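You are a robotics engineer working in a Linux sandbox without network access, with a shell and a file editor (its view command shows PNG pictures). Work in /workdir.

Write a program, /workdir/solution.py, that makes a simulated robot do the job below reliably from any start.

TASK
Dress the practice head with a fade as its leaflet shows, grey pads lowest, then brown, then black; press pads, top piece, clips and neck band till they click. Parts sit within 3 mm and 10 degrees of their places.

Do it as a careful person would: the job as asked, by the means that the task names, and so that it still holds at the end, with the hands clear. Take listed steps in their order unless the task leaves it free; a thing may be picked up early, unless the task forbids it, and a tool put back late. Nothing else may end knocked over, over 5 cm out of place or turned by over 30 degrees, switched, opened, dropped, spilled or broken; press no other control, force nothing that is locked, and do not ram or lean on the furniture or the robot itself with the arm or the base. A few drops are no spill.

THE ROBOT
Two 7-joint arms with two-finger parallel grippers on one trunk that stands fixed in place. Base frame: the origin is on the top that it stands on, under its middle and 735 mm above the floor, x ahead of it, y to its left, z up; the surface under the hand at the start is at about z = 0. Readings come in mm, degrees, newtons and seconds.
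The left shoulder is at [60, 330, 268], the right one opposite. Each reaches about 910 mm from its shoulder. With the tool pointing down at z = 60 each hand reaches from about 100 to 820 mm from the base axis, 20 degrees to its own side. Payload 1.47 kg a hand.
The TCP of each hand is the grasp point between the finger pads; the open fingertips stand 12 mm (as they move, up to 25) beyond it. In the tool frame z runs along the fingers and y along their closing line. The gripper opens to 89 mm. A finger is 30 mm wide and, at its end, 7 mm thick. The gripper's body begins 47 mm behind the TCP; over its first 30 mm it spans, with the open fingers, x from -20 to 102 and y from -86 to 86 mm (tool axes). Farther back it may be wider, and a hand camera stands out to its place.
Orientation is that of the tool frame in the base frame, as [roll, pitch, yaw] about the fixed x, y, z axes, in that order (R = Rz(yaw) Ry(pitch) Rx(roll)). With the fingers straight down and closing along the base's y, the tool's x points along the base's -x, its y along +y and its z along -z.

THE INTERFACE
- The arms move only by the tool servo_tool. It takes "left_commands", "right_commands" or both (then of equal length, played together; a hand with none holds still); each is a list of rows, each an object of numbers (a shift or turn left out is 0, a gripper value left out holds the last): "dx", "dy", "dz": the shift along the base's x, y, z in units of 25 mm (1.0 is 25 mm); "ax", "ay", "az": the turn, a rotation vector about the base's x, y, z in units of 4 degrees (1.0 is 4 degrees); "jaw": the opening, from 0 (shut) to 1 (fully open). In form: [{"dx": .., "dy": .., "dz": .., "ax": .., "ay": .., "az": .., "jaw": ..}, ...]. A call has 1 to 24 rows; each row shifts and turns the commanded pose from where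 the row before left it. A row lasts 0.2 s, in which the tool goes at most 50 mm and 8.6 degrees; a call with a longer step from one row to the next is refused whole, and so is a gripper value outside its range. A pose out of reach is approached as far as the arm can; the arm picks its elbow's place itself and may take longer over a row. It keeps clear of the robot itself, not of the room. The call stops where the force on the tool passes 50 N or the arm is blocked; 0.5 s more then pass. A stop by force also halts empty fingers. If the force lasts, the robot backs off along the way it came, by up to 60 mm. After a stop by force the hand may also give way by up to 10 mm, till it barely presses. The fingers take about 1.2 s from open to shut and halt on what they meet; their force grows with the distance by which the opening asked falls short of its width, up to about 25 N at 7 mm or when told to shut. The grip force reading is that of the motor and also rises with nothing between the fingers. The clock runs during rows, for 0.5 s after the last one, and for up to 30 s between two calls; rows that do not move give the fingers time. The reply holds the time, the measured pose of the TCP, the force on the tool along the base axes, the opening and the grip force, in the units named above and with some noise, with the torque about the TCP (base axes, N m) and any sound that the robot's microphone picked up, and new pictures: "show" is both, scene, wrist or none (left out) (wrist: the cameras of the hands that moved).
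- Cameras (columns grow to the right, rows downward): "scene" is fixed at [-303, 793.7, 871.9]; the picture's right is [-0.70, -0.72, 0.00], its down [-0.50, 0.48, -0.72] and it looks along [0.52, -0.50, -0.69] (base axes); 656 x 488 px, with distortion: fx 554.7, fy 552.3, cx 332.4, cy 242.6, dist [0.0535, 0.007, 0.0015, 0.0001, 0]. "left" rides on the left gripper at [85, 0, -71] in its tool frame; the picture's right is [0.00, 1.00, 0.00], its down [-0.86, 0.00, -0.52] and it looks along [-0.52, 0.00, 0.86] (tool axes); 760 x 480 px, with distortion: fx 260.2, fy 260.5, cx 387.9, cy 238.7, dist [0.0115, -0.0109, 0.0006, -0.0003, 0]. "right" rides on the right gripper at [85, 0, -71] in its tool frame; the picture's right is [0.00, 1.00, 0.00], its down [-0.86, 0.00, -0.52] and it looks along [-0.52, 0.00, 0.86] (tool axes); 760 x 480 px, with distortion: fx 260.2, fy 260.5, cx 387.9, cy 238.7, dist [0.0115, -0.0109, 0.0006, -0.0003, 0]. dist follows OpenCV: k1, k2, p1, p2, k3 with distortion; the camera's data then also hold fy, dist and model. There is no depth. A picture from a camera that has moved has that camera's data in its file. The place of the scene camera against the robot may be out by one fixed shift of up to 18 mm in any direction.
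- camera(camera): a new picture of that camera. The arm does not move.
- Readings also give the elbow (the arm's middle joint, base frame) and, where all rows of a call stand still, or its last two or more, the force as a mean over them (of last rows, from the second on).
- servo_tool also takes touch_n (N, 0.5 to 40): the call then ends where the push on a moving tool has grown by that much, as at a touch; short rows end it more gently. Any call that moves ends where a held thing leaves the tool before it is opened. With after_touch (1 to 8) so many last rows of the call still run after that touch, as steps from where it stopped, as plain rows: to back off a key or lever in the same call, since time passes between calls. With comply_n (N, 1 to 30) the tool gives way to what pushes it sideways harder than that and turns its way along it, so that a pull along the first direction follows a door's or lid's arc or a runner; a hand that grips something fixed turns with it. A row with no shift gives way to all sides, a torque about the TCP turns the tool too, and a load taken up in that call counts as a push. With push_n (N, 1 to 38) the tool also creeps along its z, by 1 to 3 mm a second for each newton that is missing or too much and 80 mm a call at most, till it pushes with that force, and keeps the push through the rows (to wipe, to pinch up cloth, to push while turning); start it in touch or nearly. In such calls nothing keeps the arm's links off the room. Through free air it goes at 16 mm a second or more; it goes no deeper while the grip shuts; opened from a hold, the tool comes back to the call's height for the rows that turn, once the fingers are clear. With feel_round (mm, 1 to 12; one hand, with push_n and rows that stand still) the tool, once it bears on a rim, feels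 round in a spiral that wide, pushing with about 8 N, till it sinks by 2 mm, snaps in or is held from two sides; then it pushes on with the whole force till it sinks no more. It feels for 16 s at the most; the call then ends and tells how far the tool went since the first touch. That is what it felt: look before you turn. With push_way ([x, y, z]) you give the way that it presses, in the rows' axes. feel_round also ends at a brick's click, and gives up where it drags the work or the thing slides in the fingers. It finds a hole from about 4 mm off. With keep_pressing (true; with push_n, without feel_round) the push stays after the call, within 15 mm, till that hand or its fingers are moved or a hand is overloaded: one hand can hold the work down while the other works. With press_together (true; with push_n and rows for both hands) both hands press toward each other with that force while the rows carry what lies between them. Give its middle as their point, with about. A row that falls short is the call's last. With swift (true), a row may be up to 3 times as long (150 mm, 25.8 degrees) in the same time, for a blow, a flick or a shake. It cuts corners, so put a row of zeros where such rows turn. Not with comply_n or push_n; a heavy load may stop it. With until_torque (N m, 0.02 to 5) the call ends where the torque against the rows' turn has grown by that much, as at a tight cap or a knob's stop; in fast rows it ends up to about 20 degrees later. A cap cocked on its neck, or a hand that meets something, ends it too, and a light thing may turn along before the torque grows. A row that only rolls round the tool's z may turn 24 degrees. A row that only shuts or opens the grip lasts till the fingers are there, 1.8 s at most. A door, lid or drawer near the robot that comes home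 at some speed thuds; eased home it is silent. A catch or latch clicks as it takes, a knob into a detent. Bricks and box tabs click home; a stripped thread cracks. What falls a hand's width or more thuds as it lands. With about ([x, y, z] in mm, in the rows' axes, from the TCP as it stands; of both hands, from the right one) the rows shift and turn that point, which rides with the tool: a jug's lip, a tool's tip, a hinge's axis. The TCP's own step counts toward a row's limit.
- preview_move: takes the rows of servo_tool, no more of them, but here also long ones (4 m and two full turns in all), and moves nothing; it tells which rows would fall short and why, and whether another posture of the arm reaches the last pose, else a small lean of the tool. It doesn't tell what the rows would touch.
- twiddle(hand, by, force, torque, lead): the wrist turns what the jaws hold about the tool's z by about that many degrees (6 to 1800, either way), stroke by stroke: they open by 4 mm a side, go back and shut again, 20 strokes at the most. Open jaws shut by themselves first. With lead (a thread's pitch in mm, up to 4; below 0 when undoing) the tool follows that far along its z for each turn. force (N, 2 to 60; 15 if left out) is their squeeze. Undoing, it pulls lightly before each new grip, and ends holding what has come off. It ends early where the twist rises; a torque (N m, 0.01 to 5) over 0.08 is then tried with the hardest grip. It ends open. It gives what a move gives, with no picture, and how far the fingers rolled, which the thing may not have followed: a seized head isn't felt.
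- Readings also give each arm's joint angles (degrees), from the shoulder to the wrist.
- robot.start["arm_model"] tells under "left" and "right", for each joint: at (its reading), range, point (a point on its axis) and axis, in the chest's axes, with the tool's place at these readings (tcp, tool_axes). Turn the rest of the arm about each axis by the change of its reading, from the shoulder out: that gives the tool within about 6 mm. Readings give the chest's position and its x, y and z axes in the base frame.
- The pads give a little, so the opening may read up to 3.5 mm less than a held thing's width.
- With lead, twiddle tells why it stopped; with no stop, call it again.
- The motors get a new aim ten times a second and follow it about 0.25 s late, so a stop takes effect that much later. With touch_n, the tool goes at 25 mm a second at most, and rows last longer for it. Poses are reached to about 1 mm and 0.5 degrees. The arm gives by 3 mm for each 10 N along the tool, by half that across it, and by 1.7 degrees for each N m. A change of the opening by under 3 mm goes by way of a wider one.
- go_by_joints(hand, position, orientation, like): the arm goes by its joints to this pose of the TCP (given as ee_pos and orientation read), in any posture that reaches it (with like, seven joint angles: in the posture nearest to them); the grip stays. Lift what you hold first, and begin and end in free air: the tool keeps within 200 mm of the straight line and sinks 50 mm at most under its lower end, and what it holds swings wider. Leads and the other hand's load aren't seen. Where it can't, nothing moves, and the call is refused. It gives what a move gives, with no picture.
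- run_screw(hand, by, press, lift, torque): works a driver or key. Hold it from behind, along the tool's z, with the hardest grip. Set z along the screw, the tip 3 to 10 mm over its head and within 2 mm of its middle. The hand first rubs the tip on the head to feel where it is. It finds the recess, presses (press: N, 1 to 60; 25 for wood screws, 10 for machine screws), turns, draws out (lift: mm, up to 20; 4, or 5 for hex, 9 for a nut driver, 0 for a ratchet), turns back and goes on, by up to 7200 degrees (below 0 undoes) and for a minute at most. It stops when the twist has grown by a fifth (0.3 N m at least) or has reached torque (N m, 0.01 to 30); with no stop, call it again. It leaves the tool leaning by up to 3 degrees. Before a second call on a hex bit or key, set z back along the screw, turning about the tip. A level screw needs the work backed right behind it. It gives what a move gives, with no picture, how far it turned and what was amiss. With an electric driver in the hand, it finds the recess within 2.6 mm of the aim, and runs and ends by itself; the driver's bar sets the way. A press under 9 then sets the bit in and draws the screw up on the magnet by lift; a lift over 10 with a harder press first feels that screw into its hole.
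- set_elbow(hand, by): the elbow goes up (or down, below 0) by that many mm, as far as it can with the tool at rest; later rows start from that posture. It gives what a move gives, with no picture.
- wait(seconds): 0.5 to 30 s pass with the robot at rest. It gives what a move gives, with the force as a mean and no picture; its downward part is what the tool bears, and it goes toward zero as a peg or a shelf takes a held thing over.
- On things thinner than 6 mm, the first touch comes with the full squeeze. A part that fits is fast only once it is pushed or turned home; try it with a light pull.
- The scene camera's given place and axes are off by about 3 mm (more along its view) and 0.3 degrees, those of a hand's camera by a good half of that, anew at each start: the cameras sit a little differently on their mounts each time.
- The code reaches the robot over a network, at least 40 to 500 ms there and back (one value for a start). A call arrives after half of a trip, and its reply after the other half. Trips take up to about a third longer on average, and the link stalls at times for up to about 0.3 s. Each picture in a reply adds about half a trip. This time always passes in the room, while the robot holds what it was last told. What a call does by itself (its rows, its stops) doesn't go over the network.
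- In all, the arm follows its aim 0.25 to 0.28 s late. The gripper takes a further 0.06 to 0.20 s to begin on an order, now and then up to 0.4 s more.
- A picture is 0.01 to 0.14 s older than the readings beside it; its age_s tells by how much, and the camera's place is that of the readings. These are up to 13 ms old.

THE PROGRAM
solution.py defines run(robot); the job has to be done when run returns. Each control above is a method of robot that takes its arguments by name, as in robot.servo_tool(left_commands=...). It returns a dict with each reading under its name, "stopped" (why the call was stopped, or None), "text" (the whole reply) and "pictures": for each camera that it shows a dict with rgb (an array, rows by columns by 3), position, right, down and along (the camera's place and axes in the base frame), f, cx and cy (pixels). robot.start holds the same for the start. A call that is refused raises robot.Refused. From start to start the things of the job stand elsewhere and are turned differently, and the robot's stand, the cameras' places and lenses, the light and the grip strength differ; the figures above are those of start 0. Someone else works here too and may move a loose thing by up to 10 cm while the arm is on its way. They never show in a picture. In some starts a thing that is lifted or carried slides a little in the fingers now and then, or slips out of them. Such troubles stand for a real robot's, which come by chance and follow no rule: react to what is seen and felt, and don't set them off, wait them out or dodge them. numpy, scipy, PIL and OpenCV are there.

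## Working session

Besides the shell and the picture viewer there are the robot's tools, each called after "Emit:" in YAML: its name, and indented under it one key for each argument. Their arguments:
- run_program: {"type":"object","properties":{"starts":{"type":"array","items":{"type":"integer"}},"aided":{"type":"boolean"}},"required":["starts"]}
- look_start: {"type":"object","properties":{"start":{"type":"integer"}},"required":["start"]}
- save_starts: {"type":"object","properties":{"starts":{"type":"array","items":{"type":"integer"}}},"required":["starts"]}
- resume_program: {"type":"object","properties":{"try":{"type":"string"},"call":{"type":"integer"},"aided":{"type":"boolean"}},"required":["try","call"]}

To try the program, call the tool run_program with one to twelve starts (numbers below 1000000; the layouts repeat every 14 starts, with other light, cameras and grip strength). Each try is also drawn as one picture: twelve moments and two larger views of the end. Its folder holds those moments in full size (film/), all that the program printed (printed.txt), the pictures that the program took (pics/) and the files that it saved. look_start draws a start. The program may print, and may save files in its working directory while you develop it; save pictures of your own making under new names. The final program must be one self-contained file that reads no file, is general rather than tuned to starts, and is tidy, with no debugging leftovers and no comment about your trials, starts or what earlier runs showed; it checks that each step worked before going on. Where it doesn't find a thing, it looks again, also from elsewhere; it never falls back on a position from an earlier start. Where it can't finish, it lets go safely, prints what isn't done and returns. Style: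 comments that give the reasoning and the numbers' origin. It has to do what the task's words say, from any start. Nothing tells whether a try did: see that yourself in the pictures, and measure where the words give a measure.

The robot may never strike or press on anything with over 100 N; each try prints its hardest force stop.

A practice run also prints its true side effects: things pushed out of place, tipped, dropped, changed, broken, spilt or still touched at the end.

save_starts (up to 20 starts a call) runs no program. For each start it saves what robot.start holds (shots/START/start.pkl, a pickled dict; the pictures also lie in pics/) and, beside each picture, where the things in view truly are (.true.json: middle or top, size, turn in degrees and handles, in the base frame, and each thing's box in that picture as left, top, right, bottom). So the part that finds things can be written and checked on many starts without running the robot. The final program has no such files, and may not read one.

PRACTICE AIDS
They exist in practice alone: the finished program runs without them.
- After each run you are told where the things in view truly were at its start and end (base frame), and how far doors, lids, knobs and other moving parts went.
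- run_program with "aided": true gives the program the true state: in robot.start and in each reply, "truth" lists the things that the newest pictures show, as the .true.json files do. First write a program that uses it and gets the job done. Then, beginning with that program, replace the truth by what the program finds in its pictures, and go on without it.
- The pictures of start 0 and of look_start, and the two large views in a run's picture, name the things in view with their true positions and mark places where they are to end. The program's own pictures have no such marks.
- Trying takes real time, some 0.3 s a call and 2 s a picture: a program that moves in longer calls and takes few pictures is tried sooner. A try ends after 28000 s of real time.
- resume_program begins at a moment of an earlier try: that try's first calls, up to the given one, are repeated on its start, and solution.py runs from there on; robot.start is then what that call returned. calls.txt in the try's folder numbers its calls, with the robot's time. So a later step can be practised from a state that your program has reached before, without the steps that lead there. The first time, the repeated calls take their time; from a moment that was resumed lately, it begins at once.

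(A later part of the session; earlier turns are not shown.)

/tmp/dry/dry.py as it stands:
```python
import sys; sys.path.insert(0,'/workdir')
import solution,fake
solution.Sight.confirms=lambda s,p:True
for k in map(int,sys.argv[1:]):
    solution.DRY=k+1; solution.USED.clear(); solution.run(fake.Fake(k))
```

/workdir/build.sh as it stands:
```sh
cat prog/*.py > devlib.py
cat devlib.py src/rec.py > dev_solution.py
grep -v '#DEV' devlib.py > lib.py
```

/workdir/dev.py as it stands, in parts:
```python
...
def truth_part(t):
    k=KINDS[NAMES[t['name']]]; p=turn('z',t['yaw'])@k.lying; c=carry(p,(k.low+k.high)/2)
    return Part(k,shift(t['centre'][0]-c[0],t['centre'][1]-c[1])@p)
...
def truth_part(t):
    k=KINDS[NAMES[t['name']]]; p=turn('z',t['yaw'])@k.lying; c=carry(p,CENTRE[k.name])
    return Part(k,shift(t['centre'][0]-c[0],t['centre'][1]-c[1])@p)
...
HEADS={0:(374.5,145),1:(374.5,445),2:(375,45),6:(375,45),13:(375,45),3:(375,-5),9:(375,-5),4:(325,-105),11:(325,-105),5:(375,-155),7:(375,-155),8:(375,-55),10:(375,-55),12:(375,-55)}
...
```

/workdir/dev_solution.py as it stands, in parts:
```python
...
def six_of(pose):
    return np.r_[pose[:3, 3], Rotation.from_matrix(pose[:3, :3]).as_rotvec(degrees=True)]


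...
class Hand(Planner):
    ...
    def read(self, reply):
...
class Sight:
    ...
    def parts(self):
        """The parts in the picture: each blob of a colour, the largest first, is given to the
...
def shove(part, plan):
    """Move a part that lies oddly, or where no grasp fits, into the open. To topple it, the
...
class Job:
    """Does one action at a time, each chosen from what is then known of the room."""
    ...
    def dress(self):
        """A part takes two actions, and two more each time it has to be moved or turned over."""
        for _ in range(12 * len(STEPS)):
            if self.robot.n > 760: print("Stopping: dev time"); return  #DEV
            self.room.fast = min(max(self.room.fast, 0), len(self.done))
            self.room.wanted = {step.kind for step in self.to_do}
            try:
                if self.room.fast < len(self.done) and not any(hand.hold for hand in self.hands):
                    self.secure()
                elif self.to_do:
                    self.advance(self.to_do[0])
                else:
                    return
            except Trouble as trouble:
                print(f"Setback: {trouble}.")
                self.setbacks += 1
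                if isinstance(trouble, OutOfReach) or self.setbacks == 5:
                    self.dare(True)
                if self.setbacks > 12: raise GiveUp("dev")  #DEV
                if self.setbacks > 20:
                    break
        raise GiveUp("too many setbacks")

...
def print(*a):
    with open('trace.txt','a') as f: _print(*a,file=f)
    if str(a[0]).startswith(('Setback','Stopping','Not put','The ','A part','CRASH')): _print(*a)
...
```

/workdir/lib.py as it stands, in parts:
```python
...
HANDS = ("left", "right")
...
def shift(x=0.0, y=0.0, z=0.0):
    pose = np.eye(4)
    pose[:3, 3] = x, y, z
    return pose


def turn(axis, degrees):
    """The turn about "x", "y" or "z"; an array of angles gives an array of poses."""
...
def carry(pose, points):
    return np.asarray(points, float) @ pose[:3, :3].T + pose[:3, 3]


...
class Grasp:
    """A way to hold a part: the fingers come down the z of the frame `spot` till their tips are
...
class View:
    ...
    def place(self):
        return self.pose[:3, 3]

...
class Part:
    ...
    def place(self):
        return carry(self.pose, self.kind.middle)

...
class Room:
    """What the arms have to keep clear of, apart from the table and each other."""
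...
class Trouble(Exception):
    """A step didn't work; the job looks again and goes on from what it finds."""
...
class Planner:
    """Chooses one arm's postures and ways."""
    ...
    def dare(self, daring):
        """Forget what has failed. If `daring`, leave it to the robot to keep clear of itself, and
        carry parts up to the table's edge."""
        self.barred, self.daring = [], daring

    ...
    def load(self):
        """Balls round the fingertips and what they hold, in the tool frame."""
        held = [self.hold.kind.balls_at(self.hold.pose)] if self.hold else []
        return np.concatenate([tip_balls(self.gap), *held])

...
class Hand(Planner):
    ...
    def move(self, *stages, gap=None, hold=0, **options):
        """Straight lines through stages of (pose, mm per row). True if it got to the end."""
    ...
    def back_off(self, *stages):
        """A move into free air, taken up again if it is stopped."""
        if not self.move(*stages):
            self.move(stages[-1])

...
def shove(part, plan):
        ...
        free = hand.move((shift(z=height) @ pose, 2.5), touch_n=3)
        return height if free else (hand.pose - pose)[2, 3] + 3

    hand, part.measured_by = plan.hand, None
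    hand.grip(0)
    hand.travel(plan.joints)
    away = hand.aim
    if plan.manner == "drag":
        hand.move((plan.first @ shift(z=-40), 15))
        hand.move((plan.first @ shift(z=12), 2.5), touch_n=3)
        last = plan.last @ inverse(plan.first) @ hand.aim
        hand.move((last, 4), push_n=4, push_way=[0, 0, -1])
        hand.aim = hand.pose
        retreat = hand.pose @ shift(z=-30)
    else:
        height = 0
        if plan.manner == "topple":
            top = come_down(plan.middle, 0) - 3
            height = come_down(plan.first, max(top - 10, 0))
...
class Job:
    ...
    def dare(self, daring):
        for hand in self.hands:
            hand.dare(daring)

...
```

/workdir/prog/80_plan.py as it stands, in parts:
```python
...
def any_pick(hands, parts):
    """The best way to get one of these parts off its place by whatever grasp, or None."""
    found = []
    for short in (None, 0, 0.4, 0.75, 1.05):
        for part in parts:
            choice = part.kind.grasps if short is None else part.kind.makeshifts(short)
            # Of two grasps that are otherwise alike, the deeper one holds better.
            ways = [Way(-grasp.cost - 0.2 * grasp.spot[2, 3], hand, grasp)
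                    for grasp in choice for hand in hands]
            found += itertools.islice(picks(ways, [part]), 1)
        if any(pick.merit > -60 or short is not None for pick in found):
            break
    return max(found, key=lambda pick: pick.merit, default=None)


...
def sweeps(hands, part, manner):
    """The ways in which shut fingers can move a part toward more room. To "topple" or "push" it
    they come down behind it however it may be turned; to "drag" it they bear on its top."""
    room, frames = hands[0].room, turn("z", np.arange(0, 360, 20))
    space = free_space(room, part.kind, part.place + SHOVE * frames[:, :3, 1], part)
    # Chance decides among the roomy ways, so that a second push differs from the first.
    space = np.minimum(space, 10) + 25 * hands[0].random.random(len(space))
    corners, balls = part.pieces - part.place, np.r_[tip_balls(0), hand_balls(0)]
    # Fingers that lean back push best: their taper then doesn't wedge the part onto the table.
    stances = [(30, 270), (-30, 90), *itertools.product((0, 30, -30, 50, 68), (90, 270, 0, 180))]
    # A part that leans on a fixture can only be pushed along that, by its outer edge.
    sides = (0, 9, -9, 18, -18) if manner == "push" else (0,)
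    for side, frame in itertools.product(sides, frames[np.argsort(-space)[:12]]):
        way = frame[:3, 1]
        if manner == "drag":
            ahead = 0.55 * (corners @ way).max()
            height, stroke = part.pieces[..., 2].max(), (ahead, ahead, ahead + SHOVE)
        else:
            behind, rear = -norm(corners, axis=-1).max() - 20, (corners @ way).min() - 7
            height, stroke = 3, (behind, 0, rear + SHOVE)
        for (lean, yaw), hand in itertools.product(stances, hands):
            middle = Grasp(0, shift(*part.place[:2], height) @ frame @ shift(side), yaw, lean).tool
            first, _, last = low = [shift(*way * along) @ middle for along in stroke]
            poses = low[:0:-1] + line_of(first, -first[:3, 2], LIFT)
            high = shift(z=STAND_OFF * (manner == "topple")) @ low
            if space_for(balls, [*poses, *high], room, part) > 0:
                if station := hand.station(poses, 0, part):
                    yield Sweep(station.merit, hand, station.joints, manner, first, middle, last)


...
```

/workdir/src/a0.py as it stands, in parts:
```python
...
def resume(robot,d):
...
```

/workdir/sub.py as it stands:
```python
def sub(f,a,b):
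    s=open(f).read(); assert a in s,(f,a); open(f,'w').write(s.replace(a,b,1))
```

```bash
cd /workdir && python3 - <<'E'
from sub import sub
sub('prog/80_plan.py','(None, 0, 0.4, 0.75, 1.05)','(None, 0, 0.65)')
sub('prog/80_plan.py','''    stances = [(30, 270), (-30, 90), *itertools.product((0, 30, -30, 50, 68), (90, 270, 0, 180))]
''','''    leans = [(30, 270), (-30, 90), *itertools.product((0, 30, -30, 50, 68), (90, 270, 0, 180))]
    stances = [Grasp(0, np.eye(4), yaw, lean).tool for lean, yaw in leans]
    if manner == "drag":  # leaning sideways, they get their rear corner closest to a fixture
        stances += [turn("y", roll) @ Grasp(0, shift(y=14), yaw, 0).tool
                    for roll in (30, -30, 45, -45, 60, -60) for yaw in (90, 270)]
''')
sub('prog/80_plan.py','''        for (lean, yaw), hand in itertools.product(stances, hands):
            middle = Grasp(0, shift(*part.place[:2], height) @ frame @ shift(side), yaw, lean).tool
''','''        for stance, hand in itertools.product(stances, hands):
            middle = shift(*part.place[:2], height) @ frame @ shift(side) @ stance
''')
E
sh build.sh; cat > t_a.py <<'E'
from dev import *
LF=pickle.load(open('leaflets.pkl','rb'))
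s=pickle.load(open(f'shots/5/start.pkl','rb')); room=Room(); room.head=shift(*HEADS[5]); room.leaflet=LF[5]
H=[Planner(s,n,room) for n in HANDS]; H[0].other,H[1].other=H[1],H[0]
for h in H: h.joints=h.rest; h.head=room.head; h.gap=88; h.dare(1)
for c in ((102,-296,7),(99,-298,7)):
    T=truth_part(dict(name='stubble pad',yaw=-155,centre=c)); room.parts=[T]; t=time.time()
    for p in sweeps(H,T,'drag'): print(p.hand.name,round(p.merit),(p.last-p.first)[:2,3],p.first[:3,2],carry(p.first,[0,0,25]))
    print(time.time()-t)
E
python3 t_a.py
```

```text
right -33 [41.78 49.79] [-0.66  0.56 -0.5 ] [ 120.76 -272.95   15.09]
12.499711513519287
right -37 [41.78 49.79] [-0.66  0.56 -0.5 ] [ 117.76 -274.95   15.09]
11.656163692474365
```

```bash
cd /workdir && python3 - <<'E'
from dev import *
LF=pickle.load(open('leaflets.pkl','rb'))
src=open('dev_solution.py').read().replace('if self.setbacks > 12: raise','if self.setbacks > 4: raise')+open('src/resume.py').read()+f'''
HEAD=(374.5,-155); LEAF={six_of(LF[5]).tolist()}; NDONE=2
PARTS=[('grey',101,-297,-155),('brown',88,94,145),('brown',282,67,158),('brown',330,-543,-55),('black',241,231,-74),('black',370,110,-79),('black',354,-426,-65),('top',578,-29,-92),('orange',256,-473,132),('pink',337,-265,129),('band',149,-519,127)]
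_dress=Job.dress
def dress(self):
    self.dare(True); part=self.room.parts[0]
    for _ in range(3):
        plan=next(sweeps(self.hands,part,'drag'),None)
        if plan: break
    shove(part,plan); _dress(self)
Job.dress=dress
'''
open('solution.py','w').write(src)
E
python3 -c "import solution"
```

```text
(no output)
```

Emit:
resume_program:
  try: "034_start89"
  call: 109
  aided: true

```text
start 89: the program ran to its end; ended at 372 s after 27 calls; force stops 0; side effects: none; picture: runs/040_start89/film.png
truly, at the start (base frame, mm): stubble pad middle [160.0, -283.0, 7.0], turned -157.0 degrees; stubble pad middle [467.0, 173.0, 7.0], turned -76.0 degrees; stubble pad middle [119.0, -113.0, 7.0], turned 107.0 degrees; short hair pad middle [88.0, 94.0, 10.0], turned 145.0 degrees; short hair pad middle [282.0, 67.0, 10.0], turned 158.0 degrees; short hair pad middle [330.0, -543.0, 10.0], turned -55.0 degrees; long hair pad middle [241.0, 231.0, 11.0], turned -74.0 degrees; long hair pad middle [370.0, 110.0, 11.0], turned -79.0 degrees; long hair pad middle [354.0, -426.0, 11.0], turned -65.0 degrees; top hair piece middle [578.0, -29.0, 24.0], turned -92.0 degrees; orange claw clip middle [256.0, -473.0, 15.0], turned 132.0 degrees; pink claw clip middle [337.0, -265.0, 15.0], turned 129.0 degrees; neck band middle [149.0, -519.0, 28.0], turned 127.0 degrees
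truly, at the end (base frame, mm): stubble pad middle [102.0, -296.0, 7.0], turned -155.0 degrees; stubble pad middle [304.0, -155.0, 194.0], turned -90.0 degrees; short hair pad middle [88.0, 94.0, 10.0], turned 145.0 degrees; short hair pad middle [282.0, 67.0, 10.0], turned 158.0 degrees; short hair pad middle [330.0, -543.0, 10.0], turned -55.0 degrees; long hair pad middle [241.0, 231.0, 11.0], turned -74.0 degrees; long hair pad middle [370.0, 110.0, 11.0], turned -79.0 degrees; long hair pad middle [354.0, -426.0, 11.0], turned -65.0 degrees; orange claw clip middle [256.0, -473.0, 15.0], turned 132.0 degrees; pink claw clip middle [337.0, -265.0, 15.0], turned 129.0 degrees; neck band middle [149.0, -519.0, 28.0], turned 127.0 degrees
Setback: the grey pad didn't show clearly where it was expected.
Setback: no hand can get at the grey pad.
Setback: no hand can get at the grey pad.
Stopping: dev.
Not put on: grey pad, brown pad, brown pad, brown pad, black pad, black pad, black pad, top piece, orange clip, pink clip, neck band.
```

```bash
cd /workdir && cp solution.py /tmp/t40.py; cp lib.py solution.py; cat runs/040_start89/trace.txt | cut -c1-420
```

```text
    # 8 servo_tool right hand out of reach, approached as far as the arm can: row 4 (row 4: the arm would meet the robot's body; short by 13.0 mm and 0.0 degrees)
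    # 9 servo_tool right hand out of reach, approached as far as the arm can: row 11 (row 11: the arm would meet the robot's body; short by 3.0 mm and 0.0 degrees)
  shoved drag [76.4 21.7 10.5] [41.8 49.8  0. ] None
grey left RELAY w 43 lean 24 short 0 cost 14 merit -57 [ 177.4 -275.3    7.6] t 298.9 call 11
Setback: the grey pad didn't show clearly where it was expected.
Setback: no hand can get at the grey pad.
Setback: no hand can get at the grey pad.
Stopping: dev.
Not put on: grey pad, brown pad, brown pad, brown pad, black pad, black pad, black pad, top piece, orange clip, pink clip, neck band.
```

```bash
cd /workdir && python3 - <<'E'
from sub import sub
sub('prog/85_handle.py','''        hand.move((plan.first @ shift(z=-40), 15))
        hand.move((plan.first @ shift(z=12), 2.5), touch_n=3)
''','''        if hand.move((plan.first @ shift(z=-40), 15)):
            hand.move((plan.first @ shift(z=12), 2.5), touch_n=3)
        if not hand.stopped:
            hand.back_off((away, 15))
            raise Trouble(f"the fingers didn't get onto the {part.kind.title}")
''')
E
sh build.sh; awk 'length>100' lib.py; cp lib.py solution.py; grep -h "touch" runs/031_start63/trace.txt | head -3 | cut -c1-250; grep -h "shoved" runs/0*/trace.txt | head -5 | cut -c1-200; diff -r prog_033 prog | grep -c '^[<>]'; sed -n 1,40p dry.py; timeout 400 python3 dry.py 0.1 1 5 2>&1 | tail -5
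```

```text
  shoved False [-52.5 -62.9  32. ] [-52.5 -62.6   0. ] None
  shoved False [-31.4  82.1   5. ] [-30.   82.5   0. ] None
  shoved False [  0.  -23.4  33.5] [  0.  -86.6   0. ] stopped in row 8 (left hand): the force on the tool changed by as much as was asked; the commanded pose now lies on the row's line, as far along 
  shoved False [-28.  -73.5  32.5] [-26.8 -73.7   0. ] None
  shoved False [ -0.6 -45.2  35.1] [  0.  -82.4   0. ] stopped in row 12 (left hand): the force on the tool changed by as much as was asked; the commanded pose now lies on the row's line, as far along
136
"""kinematic dry run: python dry.py slipprob shuffle k..."""
import sys,os,pickle,time,numpy as np
sys.path.insert(0,'/workdir'); os.makedirs('/tmp/dry/%d'%os.getpid(),exist_ok=True); os.chdir('/tmp/dry/%d'%os.getpid())
import dev_solution as S, fake, dev
from dev_solution import shift,turn,carry,inverse,norm,Part,KINDS,OVERTURNED,apart
H=pickle.load(open('/workdir/heads.pkl','rb')); LF=pickle.load(open('/workdir/leaflets.pkl','rb'))
class W: pass
def free(p):
    r=S.Room(); r.head,r.leaflet=W.head,W.leaf; c=p.pieces.reshape(-1,3)[::5]
    return r.fixed_distance(c).min()>3 and r.inside(c).min()>10 and all(q.distance(c).min()>3 for q in W.parts) and (norm(abs(c[:,:2])-[60,330],axis=1)>75).all()
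class F(fake.Fake):
    def camera(s,camera):
        T=s.arm[camera].frames(s.q[camera])[0,7]@S.MOUNT; P=dict(s.start['pictures'][camera]); P.update(position=T[:3,3],right=T[:3,0],down=T[:3,1],along=T[:3,2]); W.pics+=1
        return {'pictures':{camera:P}}
    def servo_tool(s,**kw):
        try: r=super().servo_tool(**kw); r['text']=''
        except AssertionError: r=s.reply('out of reach'); W.log.append('OUT OF REACH')
        return r
    def go_by_joints(s,hand,**kw):
        q0=s.q[hand]; r=super().go_by_joints(hand,**kw); h=W.job.hands[hand=='right']
        if h.hold: P=h.arm.frames(S.leg(q0,s.q[hand]))[:,7,:3,3]; W.car.append((norm(np.diff(P,axis=0),axis=1).sum(),norm(np.diff(P,axis=0),axis=1)@P[1:,2]**2/2e6,P[:,2].max()))
        if h.hold and W.rng.random()<W.slip:
            K=[k for k in [*KINDS.values(),*OVERTURNED] if k.name==h.hold.kind.name]; k=K[W.rng.integers(len(K))]; a=W.rng.random(); at=a*h.pose[:3,3]+(1-a)*np.array(kw['position'])
            for i in range(999):
                p=Part(k,k.lying_at(at+W.rng.normal(0,30+3*i,3),W.rng.uniform(0,360)))
                if free(p) and norm(p.place[:2]-W.head[:2,3])>100: break
            W.parts.append(p); r['text']=r['stopped']='the held thing left the tool'; s.gap[hand]=0; W.log.append('drop %s %s'%(S.kname(k),carry(inverse(W.head),p.place)[:2].round()))
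        return r
class Sight:
    def __init__(s,view,room): s.view=view; s.open=S.table_in(view,room)
    def vis(s,p):
        m=s.view.shadow(p.pieces)>0; u=s.view.project(p.place); return m.sum()>60 and (m&s.open).sum()>.75*m.sum() and 15<u[0]<745 and 15<u[1]<465
    def shows(s,p): return not s.vis(p) or any(norm(q.place-p.place)<15 for q in W.parts)
    def confirms(s,p,w): W.parts=[q for q in W.parts if norm(q.place-p.place)>1]; return True
    def parts(s):
        out=[]
        for q in W.parts:
            if s.vis(q): p=Part(q.kind,q.pose,1.2-norm(q.place-s.view.place)/2000); p.overlap=p.fit=p.lead=.8; out.append(p)
        return out
S.Sight=Sight; S.spot_head=lambda v:W.head if len(v)>2 or W.k%14 not in(1,9) else None; S.spot_leaflet=lambda v,h:W.leaf; S.measure_head=lambda v,h:(h,np.eye(4),.9)
Traceback (most recent call last):
  File "/workdir/dry.py", line 69, in <module>
    print(k,'cpu %.0f calls %d pics %d relays %d'%(time.time()-t,W.robot.n,W.pics,W.relay),'legs %d len %.0f peril %.0f maxz %.0f'%(len(W.car),*np.sum(W.car,0)[:2],np.max(W.car,0)[2]),' | '.join(L)[-700:],flush=True)
                                                                                                                                                ~~~~~~~~~~~~~~~^^^^
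IndexError: invalid index to scalar variable.
```

```bash
cd /workdir && sed -i 's/S.table_in(view,room)/S.table_in(view,room,view.arms)/; s/S.spot_head=lambda v:W.head if len(v)>2 or W.k%14 not in(1,9) else None/S.spot_head=lambda v:(.8 if len(v)>2 or W.k%14 not in(1,9) else .3,W.head)/' dry.py; (timeout 400 python3 dry.py 0.1 1 5 2>&1 | tail -3 | cut -c1-600) & timeout 400 python3 dry.py 0.1 1 1 2>&1 | tail -3 | cut -c1-600; wait
```

```text
1 cpu 79 calls 386 pics 92 relays 2 legs 55 len 7817 peril 138 maxz 315 drop grey/over [-233.  164.] | drop black [-101. -470.] | drop black [  62. -225.] | drop orange [ -41. -170.] | The head is dressed.
5 cpu 173 calls 634 pics 157 relays 8 legs 59 len 10182 peril 204 maxz 376 drop grey [-131.  129.] | drop grey/over [ 11. 111.] | drop grey [  4. 292.] | drop brown [-152.   85.] | drop black [115. 100.] | drop orange/over [  -6. -100.] | drop orange/side [ -14. -158.] | drop orange/side [  35. -130.] | Setback: the hands can't meet to turn the orange clip over. | drop orange [ -53. -121.] | drop orange/over [-107.  -67.] | Setback: the orange clip didn't show clearly where it was expected. | Setback: the fingers didn't get onto the orange clip. | Setback: no orange clip is to be seen. | Stopp
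```

Emit:
run_program:
  starts: [86,87,90,93,94,95,96,97,98,99,102,103]

```text
start 86: the program ran to its end; ended at 839 s after 430 calls; force stops 0; side effects: none; picture: runs/041_start86/film.png
truly, at the start (base frame, mm): stubble pad middle [85.0, 159.0, 7.0], turned 25.0 degrees; stubble pad middle [388.0, 425.0, 7.0], turned -44.0 degrees; stubble pad middle [411.0, -175.0, 7.0], turned -101.0 degrees; short hair pad middle [112.0, 470.0, 10.0], turned 63.0 degrees; short hair pad middle [230.0, 154.0, 10.0], turned -83.0 degrees; short hair pad middle [140.0, 23.0, 10.0], turned -76.0 degrees; long hair pad middle [268.0, 335.0, 11.0], turned -82.0 degrees; long hair pad middle [319.0, 167.0, 11.0], turned -101.0 degrees; long hair pad middle [167.0, -196.0, 11.0], turned -89.0 degrees; top hair piece middle [458.0, 232.0, 24.0], turned -86.0 degrees; orange claw clip middle [502.0, 107.0, 15.0], turned 158.0 degrees; pink claw clip middle [372.0, -72.0, 15.0], turned -48.0 degrees; neck band middle [440.0, -287.0, 28.0], turned -50.0 degrees
truly, at the end (base frame, mm): stubble pad middle [312.0, 95.0, 178.0], turned -106.0 degrees; stubble pad middle [312.0, -5.0, 178.0], turned -74.0 degrees; stubble pad middle [305.0, 45.0, 194.0], turned -90.0 degrees; short hair pad middle [340.0, 45.0, 221.0], turned 90.0 degrees; short hair pad middle [348.0, 102.0, 203.0], turned -106.0 degrees; short hair pad middle [348.0, -12.0, 203.0], turned 107.0 degrees; long hair pad middle [386.0, 45.0, 230.0], turned -90.0 degrees; long hair pad middle [392.0, -7.0, 213.0], turned -74.0 degrees; long hair pad middle [392.0, 97.0, 213.0], turned -106.0 degrees; top hair piece middle [450.0, 45.0, 192.0], turned -90.0 degrees; orange claw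 clip middle [458.0, 65.0, 227.0], turned -90.0 degrees; pink claw clip middle [458.0, 25.0, 227.0], turned -90.0 degrees; neck band middle [266.0, 45.0, 117.0], turned 90.0 degrees
The head is dressed.

start 87: the program ran to its end; ended at 1038 s after 542 calls; force stops 0; side effects: none; picture: runs/041_start87/film.png
truly, at the start (base frame, mm): stubble pad middle [145.0, 168.0, 7.0], turned 84.0 degrees; stubble pad middle [484.0, 368.0, 7.0], turned 179.0 degrees; stubble pad middle [414.0, -115.0, 7.0], turned 0.0 degrees; short hair pad middle [273.0, 245.0, 10.0], turned -75.0 degrees; short hair pad middle [378.0, 178.0, 10.0], turned -111.0 degrees; short hair pad middle [194.0, -104.0, 10.0], turned 91.0 degrees; long hair pad middle [329.0, 377.0, 11.0], turned -65.0 degrees; long hair pad middle [397.0, 276.0, 11.0], turned -76.0 degrees; long hair pad middle [279.0, -289.0, 11.0], turned -78.0 degrees; top hair piece middle [529.0, 225.0, 24.0], turned -72.0 degrees; orange claw clip middle [374.0, -309.0, 15.0], turned 84.0 degrees; pink claw clip middle [305.0, -371.0, 15.0], turned 102.0 degrees; neck band middle [554.0, 83.0, 28.0], turned -32.0 degrees
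truly, at the end (base frame, mm): stubble pad middle [305.0, -5.0, 194.0], turned -90.0 degrees; stubble pad middle [312.0, 45.0, 178.0], turned -107.0 degrees; stubble pad middle [312.0, -55.0, 178.0], turned -74.0 degrees; short hair pad middle [348.0, 52.0, 203.0], turned -106.0 degrees; short hair pad middle [348.0, -62.0, 203.0], turned 107.0 degrees; short hair pad middle [340.0, -5.0, 221.0], turned 90.0 degrees; long hair pad middle [392.0, -57.0, 213.0], turned -74.0 degrees; long hair pad middle [392.0, 47.0, 213.0], turned -107.0 degrees; long hair pad middle [386.0, -5.0, 230.0], turned -91.0 degrees; top hair piece middle [450.0, -5.0, 192.0], turned -90.0 degrees; orange claw clip middle [458.0, 15.0, 227.0], turned 90.0 degrees; pink claw clip middle [458.0, -25.0, 227.0], turned -90.0 degrees; neck band middle [266.0, -5.0, 117.0], turned 89.0 degrees
Setback: the fingers didn't get hold of the grey pad.
Setback: the grey pad didn't show clearly where it was expected.
Setback: the black pad didn't show clearly where it was expected.
Setback: the black pad slipped out of the fingers.
Setback: the black pad has slid too deep into the fingers.
The head is dressed.

start 90: the program ran to its end; ended at 885 s after 436 calls; force stops 0; side effects: none; picture: runs/041_start90/film.png
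truly, at the start (base frame, mm): stubble pad middle [163.0, 438.0, 7.0], turned -118.0 degrees; stubble pad middle [294.0, 410.0, 7.0], turned 72.0 degrees; stubble pad middle [392.0, -309.0, 7.0], turned -164.0 degrees; short hair pad middle [71.0, 171.0, 10.0], turned 47.0 degrees; short hair pad middle [548.0, 26.0, 10.0], turned -65.0 degrees; short hair pad middle [430.0, -191.0, 10.0], turned 23.0 degrees; long hair pad middle [271.0, 292.0, 11.0], turned -64.0 degrees; long hair pad middle [380.0, 239.0, 11.0], turned -68.0 degrees; long hair pad middle [258.0, -169.0, 11.0], turned -109.0 degrees; top hair piece middle [510.0, 278.0, 24.0], turned -99.0 degrees; orange claw clip middle [225.0, -380.0, 15.0], turned 46.0 degrees; pink claw clip middle [183.0, -255.0, 15.0], turned -70.0 degrees; neck band middle [250.0, -69.0, 28.0], turned 165.0 degrees; practice head leaflet middle [593.0, -252.0, 133.0], turned -87.0 degrees
truly, at the end (base frame, mm): stubble pad middle [312.0, -5.0, 178.0], turned -74.0 degrees; stubble pad middle [312.0, 95.0, 178.0], turned -106.0 degrees; stubble pad middle [305.0, 45.0, 194.0], turned -90.0 degrees; short hair pad middle [340.0, 45.0, 221.0], turned -90.0 degrees; short hair pad middle [348.0, -12.0, 203.0], turned 106.0 degrees; short hair pad middle [348.0, 102.0, 203.0], turned -105.0 degrees; long hair pad middle [392.0, -7.0, 213.0], turned -73.0 degrees; long hair pad middle [392.0, 97.0, 213.0], turned -107.0 degrees; long hair pad middle [386.0, 45.0, 230.0], turned -89.0 degrees; orange claw clip middle [458.0, 65.0, 227.0], turned -90.0 degrees; pink claw clip middle [458.0, 25.0, 227.0], turned 90.0 degrees; neck band middle [266.0, 45.0, 117.0], turned -90.0 degrees
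Setback: the neck band has slid too deep into the fingers.
The head is dressed.

start 93: the program ran to its end; ended at 931 s after 473 calls; force stops 0; side effects: none; picture: runs/041_start93/film.png
truly, at the start (base frame, mm): stubble pad middle [224.0, 391.0, 7.0], turned -32.0 degrees; stubble pad middle [368.0, 364.0, 7.0], turned -36.0 degrees; stubble pad middle [565.0, 95.0, 7.0], turned 167.0 degrees; short hair pad middle [73.0, 188.0, 10.0], turned -107.0 degrees; short hair pad middle [310.0, 110.0, 10.0], turned -57.0 degrees; short hair pad middle [220.0, -99.0, 10.0], turned 161.0 degrees; long hair pad middle [235.0, 238.0, 11.0], turned -88.0 degrees; long hair pad middle [335.0, 266.0, 11.0], turned -70.0 degrees; long hair pad middle [376.0, -148.0, 11.0], turned -44.0 degrees; top hair piece middle [483.0, 223.0, 24.0], turned -104.0 degrees; orange claw clip middle [461.0, 108.0, 15.0], turned -111.0 degrees; pink claw clip middle [537.0, 16.0, 15.0], turned 141.0 degrees; neck band middle [330.0, -436.0, 28.0], turned 136.0 degrees
truly, at the end (base frame, mm): stubble pad middle [312.0, -55.0, 178.0], turned -73.0 degrees; stubble pad middle [305.0, -5.0, 194.0], turned -90.0 degrees; short hair pad middle [348.0, 52.0, 203.0], turned -105.0 degrees; short hair pad middle [348.0, -62.0, 203.0], turned -75.0 degrees; short hair pad middle [340.0, -5.0, 221.0], turned 90.0 degrees; long hair pad middle [386.0, -5.0, 230.0], turned -90.0 degrees; long hair pad middle [392.0, 47.0, 213.0], turned -105.0 degrees; long hair pad middle [392.0, -56.0, 213.0], turned -74.0 degrees; top hair piece middle [450.0, -5.0, 192.0], turned -89.0 degrees; orange claw clip middle [458.0, 15.0, 227.0], turned 90.0 degrees; pink claw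 clip middle [458.0, -25.0, 227.0], turned -90.0 degrees; neck band middle [266.0, -5.0, 117.0], turned -90.0 degrees
The head is dressed.

start 94: the program ran to its end; ended at 949 s after 478 calls; force stops 0; side effects: none; picture: runs/041_start94/film.png
truly, at the start (base frame, mm): stubble pad middle [170.0, -133.0, 7.0], turned -69.0 degrees; stubble pad middle [423.0, 349.0, 7.0], turned 141.0 degrees; stubble pad middle [377.0, -198.0, 7.0], turned -123.0 degrees; short hair pad middle [197.0, 48.0, 10.0], turned 172.0 degrees; short hair pad middle [529.0, 20.0, 10.0], turned -34.0 degrees; short hair pad middle [147.0, -253.0, 10.0], turned -1.0 degrees; long hair pad middle [271.0, 297.0, 11.0], turned -78.0 degrees; long hair pad middle [292.0, 144.0, 11.0], turned -111.0 degrees; long hair pad middle [292.0, -195.0, 11.0], turned -109.0 degrees; top hair piece middle [485.0, 197.0, 24.0], turned -96.0 degrees; orange claw clip middle [411.0, -344.0, 15.0], turned -165.0 degrees; pink claw clip middle [349.0, -373.0, 15.0], turned 43.0 degrees; neck band middle [233.0, -484.0, 28.0], turned -134.0 degrees
truly, at the end (base frame, mm): stubble pad middle [305.0, -55.0, 194.0], turned -90.0 degrees; stubble pad middle [312.0, -5.0, 178.0], turned -106.0 degrees; stubble pad middle [312.0, -105.0, 178.0], turned -73.0 degrees; short hair pad middle [348.0, 2.0, 203.0], turned 75.0 degrees; short hair pad middle [340.0, -55.0, 221.0], turned -90.0 degrees; short hair pad middle [348.0, -112.0, 203.0], turned 106.0 degrees; long hair pad middle [386.0, -55.0, 230.0], turned -89.0 degrees; long hair pad middle [392.0, -3.0, 213.0], turned -106.0 degrees; long hair pad middle [392.0, -106.0, 213.0], turned -74.0 degrees; top hair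 piece middle [450.0, -55.0, 192.0], turned -90.0 degrees; orange claw clip middle [458.0, -35.0, 227.0], turned -90.0 degrees; pink claw clip middle [458.0, -75.0, 227.0], turned -90.0 degrees; neck band middle [266.0, -55.0, 117.0], turned 90.0 degrees
Setback: the fingers didn't get hold of the brown pad.
The head is dressed.

start 95: the program ran to its end; ended at 951 s after 502 calls; force stops 0; side effects: none; picture: runs/041_start95/film.png
truly, at the start (base frame, mm): stubble pad middle [250.0, 336.0, 7.0], turned 146.0 degrees; stubble pad middle [99.0, -3.0, 7.0], turned -118.0 degrees; stubble pad middle [201.0, -472.0, 7.0], turned -69.0 degrees; short hair pad middle [361.0, 309.0, 10.0], turned -78.0 degrees; short hair pad middle [100.0, 87.0, 10.0], turned -81.0 degrees; short hair pad middle [302.0, -486.0, 10.0], turned -89.0 degrees; long hair pad middle [213.0, 207.0, 11.0], turned -95.0 degrees; long hair pad middle [218.0, 9.0, 11.0], turned -104.0 degrees; long hair pad middle [222.0, -373.0, 11.0], turned -87.0 degrees; top hair piece middle [501.0, 115.0, 24.0], turned -61.0 degrees; orange claw clip middle [404.0, -433.0, 15.0], turned 103.0 degrees; pink claw clip middle [335.0, -225.0, 15.0], turned -162.0 degrees; neck band middle [371.0, -368.0, 28.0], turned -175.0 degrees
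truly, at the end (base frame, mm): stubble pad middle [262.0, -155.0, 178.0], turned -74.0 degrees; stubble pad middle [255.0, -105.0, 194.0], turned -90.0 degrees; stubble pad middle [262.0, -55.0, 178.0], turned -106.0 degrees; short hair pad middle [290.0, -105.0, 221.0], turned 90.0 degrees; short hair pad middle [298.0, -48.0, 203.0], turned -106.0 degrees; short hair pad middle [298.0, -162.0, 203.0], turned -73.0 degrees; long hair pad middle [342.0, -53.0, 213.0], turned -105.0 degrees; long hair pad middle [342.0, -157.0, 213.0], turned -73.0 degrees; long hair pad middle [336.0, -105.0, 230.0], turned -89.0 degrees; top hair piece middle [400.0, -105.0, 192.0], turned -90.0 degrees; orange claw clip middle [408.0, -85.0, 227.0], turned -91.0 degrees; pink claw clip middle [408.0, -125.0, 227.0], turned 90.0 degrees; neck band middle [216.0, -105.0, 117.0], turned -91.0 degrees
Setback: the grey pad slipped out of the fingers.
Setback: the grey pad didn't show clearly where it was expected.
Setback: the grey pad didn't show clearly where it was expected.
Setback: the grey pad didn't show clearly where it was expected.
Setback: the grey pad didn't show clearly where it was expected.
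Setback: the grey pad didn't show clearly where it was expected.
The head is dressed.

start 96: the program ran to its end; ended at 1186 s after 495 calls; force stops 0; side effects: none; picture: runs/041_start96/film.png
truly, at the start (base frame, mm): stubble pad middle [79.0, 235.0, 7.0], turned 53.0 degrees; stubble pad middle [435.0, 352.0, 7.0], turned 32.0 degrees; stubble pad middle [209.0, 111.0, 7.0], turned -19.0 degrees; short hair pad middle [352.0, 179.0, 10.0], turned -116.0 degrees; short hair pad middle [606.0, 9.0, 10.0], turned 166.0 degrees; short hair pad middle [116.0, -100.0, 10.0], turned -63.0 degrees; long hair pad middle [278.0, 297.0, 11.0], turned -99.0 degrees; long hair pad middle [309.0, 72.0, 11.0], turned -121.0 degrees; long hair pad middle [219.0, -310.0, 11.0], turned -49.0 degrees; top hair piece middle [504.0, 208.0, 24.0], turned -83.0 degrees; orange claw clip middle [393.0, -349.0, 15.0], turned -171.0 degrees; pink claw clip middle [150.0, -199.0, 15.0], turned -111.0 degrees; neck band middle [342.0, -304.0, 28.0], turned 87.0 degrees
truly, at the end (base frame, mm): stubble pad middle [312.0, -105.0, 178.0], turned -74.0 degrees; stubble pad middle [305.0, -55.0, 194.0], turned -90.0 degrees; stubble pad middle [312.0, -5.0, 178.0], turned -106.0 degrees; short hair pad middle [348.0, 2.0, 203.0], turned -106.0 degrees; short hair pad middle [348.0, -112.0, 203.0], turned -74.0 degrees; short hair pad middle [340.0, -55.0, 221.0], turned -91.0 degrees; long hair pad middle [392.0, -3.0, 213.0], turned -108.0 degrees; long hair pad middle [392.0, -107.0, 213.0], turned -73.0 degrees; long hair pad middle [386.0, -55.0, 230.0], turned -90.0 degrees; top hair piece middle [450.0, -55.0, 192.0], turned -90.0 degrees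; orange claw clip middle [458.0, -35.0, 227.0], turned 90.0 degrees; pink claw clip middle [458.0, -75.0, 227.0], turned 90.0 degrees; neck band middle [266.0, -55.0, 117.0], turned 90.0 degrees
Setback: the grey pad slipped out of the fingers.
The head is dressed.

start 97: the program ran to its end; ended at 1033 s after 491 calls; force stops 0; side effects: none; picture: runs/041_start97/film.png
truly, at the start (base frame, mm): stubble pad middle [161.0, 236.0, 7.0], turned 70.0 degrees; stubble pad middle [301.0, 441.0, 7.0], turned -6.0 degrees; stubble pad middle [158.0, -60.0, 7.0], turned -129.0 degrees; short hair pad middle [52.0, 204.0, 10.0], turned 144.0 degrees; short hair pad middle [274.0, 182.0, 10.0], turned 65.0 degrees; short hair pad middle [373.0, -309.0, 10.0], turned 146.0 degrees; long hair pad middle [236.0, 325.0, 11.0], turned -83.0 degrees; long hair pad middle [366.0, 188.0, 11.0], turned -101.0 degrees; long hair pad middle [253.0, -198.0, 11.0], turned -96.0 degrees; top hair piece middle [484.0, 217.0, 24.0], turned -80.0 degrees; orange claw clip middle [111.0, -198.0, 15.0], turned 39.0 degrees; pink claw clip middle [194.0, -282.0, 15.0], turned -18.0 degrees; neck band middle [334.0, -104.0, 28.0], turned -71.0 degrees
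truly, at the end (base frame, mm): stubble pad middle [312.0, -5.0, 178.0], turned -73.0 degrees; stubble pad middle [312.0, 95.0, 178.0], turned -106.0 degrees; stubble pad middle [305.0, 45.0, 194.0], turned -90.0 degrees; short hair pad middle [348.0, -12.0, 203.0], turned -74.0 degrees; short hair pad middle [348.0, 102.0, 203.0], turned -105.0 degrees; short hair pad middle [340.0, 45.0, 221.0], turned -90.0 degrees; long hair pad middle [386.0, 45.0, 230.0], turned -90.0 degrees; long hair pad middle [392.0, -6.0, 213.0], turned -74.0 degrees; long hair pad middle [392.0, 97.0, 213.0], turned -106.0 degrees; top hair piece middle [450.0, 45.0, 192.0], turned -90.0 degrees; orange claw clip middle [458.0, 65.0, 227.0], turned 90.0 degrees; pink claw clip middle [458.0, 25.0, 227.0], turned 90.0 degrees; neck band middle [266.0, 45.0, 117.0], turned -90.0 degrees
Setback: the right arm found no way.
Setback: the pink clip didn't show clearly where it was expected.
The head is dressed.

start 98: the program ran to its end; ended at 902 s after 437 calls; force stops 0; side effects: none; picture: runs/041_start98/film.png
truly, at the start (base frame, mm): stubble pad middle [247.0, 390.0, 7.0], turned 170.0 degrees; stubble pad middle [187.0, 598.0, 7.0], turned -143.0 degrees; stubble pad middle [451.0, -234.0, 7.0], turned -28.0 degrees; short hair pad middle [271.0, 251.0, 10.0], turned 158.0 degrees; short hair pad middle [364.0, 538.0, 10.0], turned 25.0 degrees; short hair pad middle [373.0, -22.0, 10.0], turned -154.0 degrees; long hair pad middle [134.0, 475.0, 11.0], turned -55.0 degrees; long hair pad middle [335.0, 421.0, 11.0], turned -106.0 degrees; long hair pad middle [122.0, -56.0, 11.0], turned -84.0 degrees; top hair piece middle [493.0, 365.0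, 24.0], turned -105.0 degrees; orange claw clip middle [351.0, -125.0, 15.0], turned 6.0 degrees; pink claw clip middle [214.0, 34.0, 15.0], turned -72.0 degrees; neck band middle [256.0, -229.0, 28.0], turned 18.0 degrees
truly, at the end (base frame, mm): stubble pad middle [312.0, 195.0, 178.0], turned -106.0 degrees; stubble pad middle [312.0, 95.0, 178.0], turned -74.0 degrees; stubble pad middle [305.0, 145.0, 194.0], turned -90.0 degrees; short hair pad middle [348.0, 88.0, 203.0], turned 104.0 degrees; short hair pad middle [347.0, 202.0, 203.0], turned 74.0 degrees; short hair pad middle [340.0, 145.0, 221.0], turned -90.0 degrees; long hair pad middle [392.0, 94.0, 213.0], turned -74.0 degrees; long hair pad middle [392.0, 197.0, 213.0], turned -106.0 degrees; long hair pad middle [386.0, 145.0, 230.0], turned -91.0 degrees; top hair piece middle [450.0, 145.0, 192.0], turned -90.0 degrees; orange claw clip middle [458.0, 165.0, 227.0], turned 90.0 degrees; pink claw clip middle [458.0, 125.0, 227.0], turned -91.0 degrees; neck band middle [266.0, 145.0, 117.0], turned -90.0 degrees
The head is dressed.

start 99: the program ran to its end; ended at 946 s after 431 calls; force stops 0; side effects: none; picture: runs/041_start99/film.png
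truly, at the start (base frame, mm): stubble pad middle [77.0, 528.0, 7.0], turned -11.0 degrees; stubble pad middle [28.0, 636.0, 7.0], turned -161.0 degrees; stubble pad middle [402.0, 238.0, 7.0], turned -172.0 degrees; short hair pad middle [413.0, 845.0, 10.0], turned 95.0 degrees; short hair pad middle [254.0, 595.0, 10.0], turned 118.0 degrees; short hair pad middle [319.0, 323.0, 10.0], turned 17.0 degrees; long hair pad middle [257.0, 833.0, 11.0], turned -66.0 degrees; long hair pad middle [342.0, 700.0, 11.0], turned -124.0 degrees; long hair pad middle [292.0, 137.0, 11.0], turned -99.0 degrees; top hair piece middle [472.0, 556.0, 24.0], turned -81.0 degrees; orange claw clip middle [428.0, 314.0, 15.0], turned 116.0 degrees; pink claw clip middle [408.0, 163.0, 15.0], turned 35.0 degrees; neck band middle [132.0, 158.0, 28.0], turned 147.0 degrees; practice head leaflet middle [581.0, 112.0, 133.0], turned -93.0 degrees
truly, at the end (base frame, mm): stubble pad middle [305.0, 445.0, 194.0], turned -90.0 degrees; stubble pad middle [312.0, 495.0, 178.0], turned -105.0 degrees; stubble pad middle [312.0, 395.0, 178.0], turned -73.0 degrees; short hair pad middle [340.0, 445.0, 221.0], turned -90.0 degrees; short hair pad middle [348.0, 502.0, 203.0], turned 74.0 degrees; short hair pad middle [348.0, 388.0, 203.0], turned 106.0 degrees; long hair pad middle [386.0, 445.0, 230.0], turned -90.0 degrees; long hair pad middle [392.0, 497.0, 213.0], turned -105.0 degrees; long hair pad middle [392.0, 393.0, 213.0], turned -75.0 degrees; top hair piece middle [450.0, 445.0, 192.0], turned -90.0 degrees; orange claw clip middle [458.0, 465.0, 227.0], turned -90.0 degrees; pink claw clip middle [458.0, 425.0, 227.0], turned -90.0 degrees; neck band middle [266.0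, 445.0, 117.0], turned -90.0 degrees
Setback: the fingers didn't get hold of the grey pad.
The head is dressed.

start 102: the program ran to its end; ended at 1044 s after 574 calls; force stops 0; side effects: none; picture: runs/041_start102/film.png
truly, at the start (base frame, mm): stubble pad middle [357.0, 202.0, 7.0], turned 10.0 degrees; stubble pad middle [544.0, -67.0, 7.0], turned -140.0 degrees; stubble pad middle [35.0, -179.0, 7.0], turned 49.0 degrees; short hair pad middle [26.0, 104.0, 10.0], turned -142.0 degrees; short hair pad middle [251.0, 85.0, 10.0], turned 61.0 degrees; short hair pad middle [214.0, -273.0, 10.0], turned -62.0 degrees; long hair pad middle [194.0, 276.0, 11.0], turned -100.0 degrees; long hair pad middle [357.0, 38.0, 11.0], turned -129.0 degrees; long hair pad middle [170.0, -378.0, 11.0], turned -97.0 degrees; top hair piece middle [487.0, 136.0, 24.0], turned -92.0 degrees; orange claw clip middle [468.0, -59.0, 15.0], turned 170.0 degrees; pink claw clip middle [251.0, -414.0, 15.0], turned -61.0 degrees; neck band middle [338.0, -256.0, 28.0], turned -51.0 degrees
truly, at the end (base frame, mm): stubble pad middle [262.0, -55.0, 178.0], turned -106.0 degrees; stubble pad middle [262.0, -155.0, 178.0], turned -74.0 degrees; stubble pad middle [255.0, -105.0, 194.0], turned -90.0 degrees; short hair pad middle [290.0, -105.0, 221.0], turned -89.0 degrees; short hair pad middle [298.0, -48.0, 203.0], turned 75.0 degrees; short hair pad middle [298.0, -162.0, 203.0], turned 106.0 degrees; long hair pad middle [342.0, -53.0, 213.0], turned -106.0 degrees; long hair pad middle [336.0, -105.0, 230.0], turned -89.0 degrees; long hair pad middle [342.0, -156.0, 213.0], turned -74.0 degrees; top hair piece middle [400.0, -105.0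, 192.0], turned -90.0 degrees; orange claw clip middle [408.0, -85.0, 227.0], turned -90.0 degrees; pink claw clip middle [408.0, -125.0, 227.0], turned 90.0 degrees; neck band middle [216.0, -105.0, 117.0], turned 90.0 degrees
Setback: the right arm found no way.
Setback: the neck band didn't snap.
The head is dressed.

start 103: the program ran to its end; ended at 930 s after 451 calls; force stops 0; side effects: none; picture: runs/041_start103/film.png
truly, at the start (base frame, mm): stubble pad middle [160.0, -283.0, 7.0], turned -157.0 degrees; stubble pad middle [467.0, 173.0, 7.0], turned -76.0 degrees; stubble pad middle [119.0, -113.0, 7.0], turned 107.0 degrees; short hair pad middle [88.0, 94.0, 10.0], turned 145.0 degrees; short hair pad middle [282.0, 67.0, 10.0], turned 158.0 degrees; short hair pad middle [330.0, -543.0, 10.0], turned -55.0 degrees; long hair pad middle [241.0, 231.0, 11.0], turned -74.0 degrees; long hair pad middle [370.0, 110.0, 11.0], turned -79.0 degrees; long hair pad middle [354.0, -426.0, 11.0], turned -65.0 degrees; top hair piece middle [578.0, -29.0, 24.0], turned -92.0 degrees; orange claw clip middle [256.0, -473.0, 15.0], turned 132.0 degrees; pink claw clip middle [337.0, -265.0, 15.0], turned 129.0 degrees; neck band middle [149.0, -519.0, 28.0], turned 127.0 degrees
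truly, at the end (base frame, mm): stubble pad middle [312.0, -205.0, 178.0], turned -74.0 degrees; stubble pad middle [312.0, -105.0, 178.0], turned -106.0 degrees; stubble pad middle [305.0, -155.0, 194.0], turned -90.0 degrees; short hair pad middle [348.0, -212.0, 203.0], turned -74.0 degrees; short hair pad middle [348.0, -98.0, 203.0], turned -107.0 degrees; short hair pad middle [340.0, -155.0, 221.0], turned 90.0 degrees; long hair pad middle [392.0, -206.0, 213.0], turned -74.0 degrees; long hair pad middle [392.0, -103.0, 213.0], turned -106.0 degrees; long hair pad middle [386.0, -155.0, 230.0], turned -88.0 degrees; top hair piece middle [450.0, -155.0, 192.0], turned -90.0 degrees; orange claw clip middle [458.0, -135.0, 227.0], turned -90.0 degrees; pink claw clip middle [458.0, -175.0, 227.0], turned 90.0 degrees; neck band middle [266.0, -155.0, 117.0], turned 90.0 degrees
The head is dressed.
```

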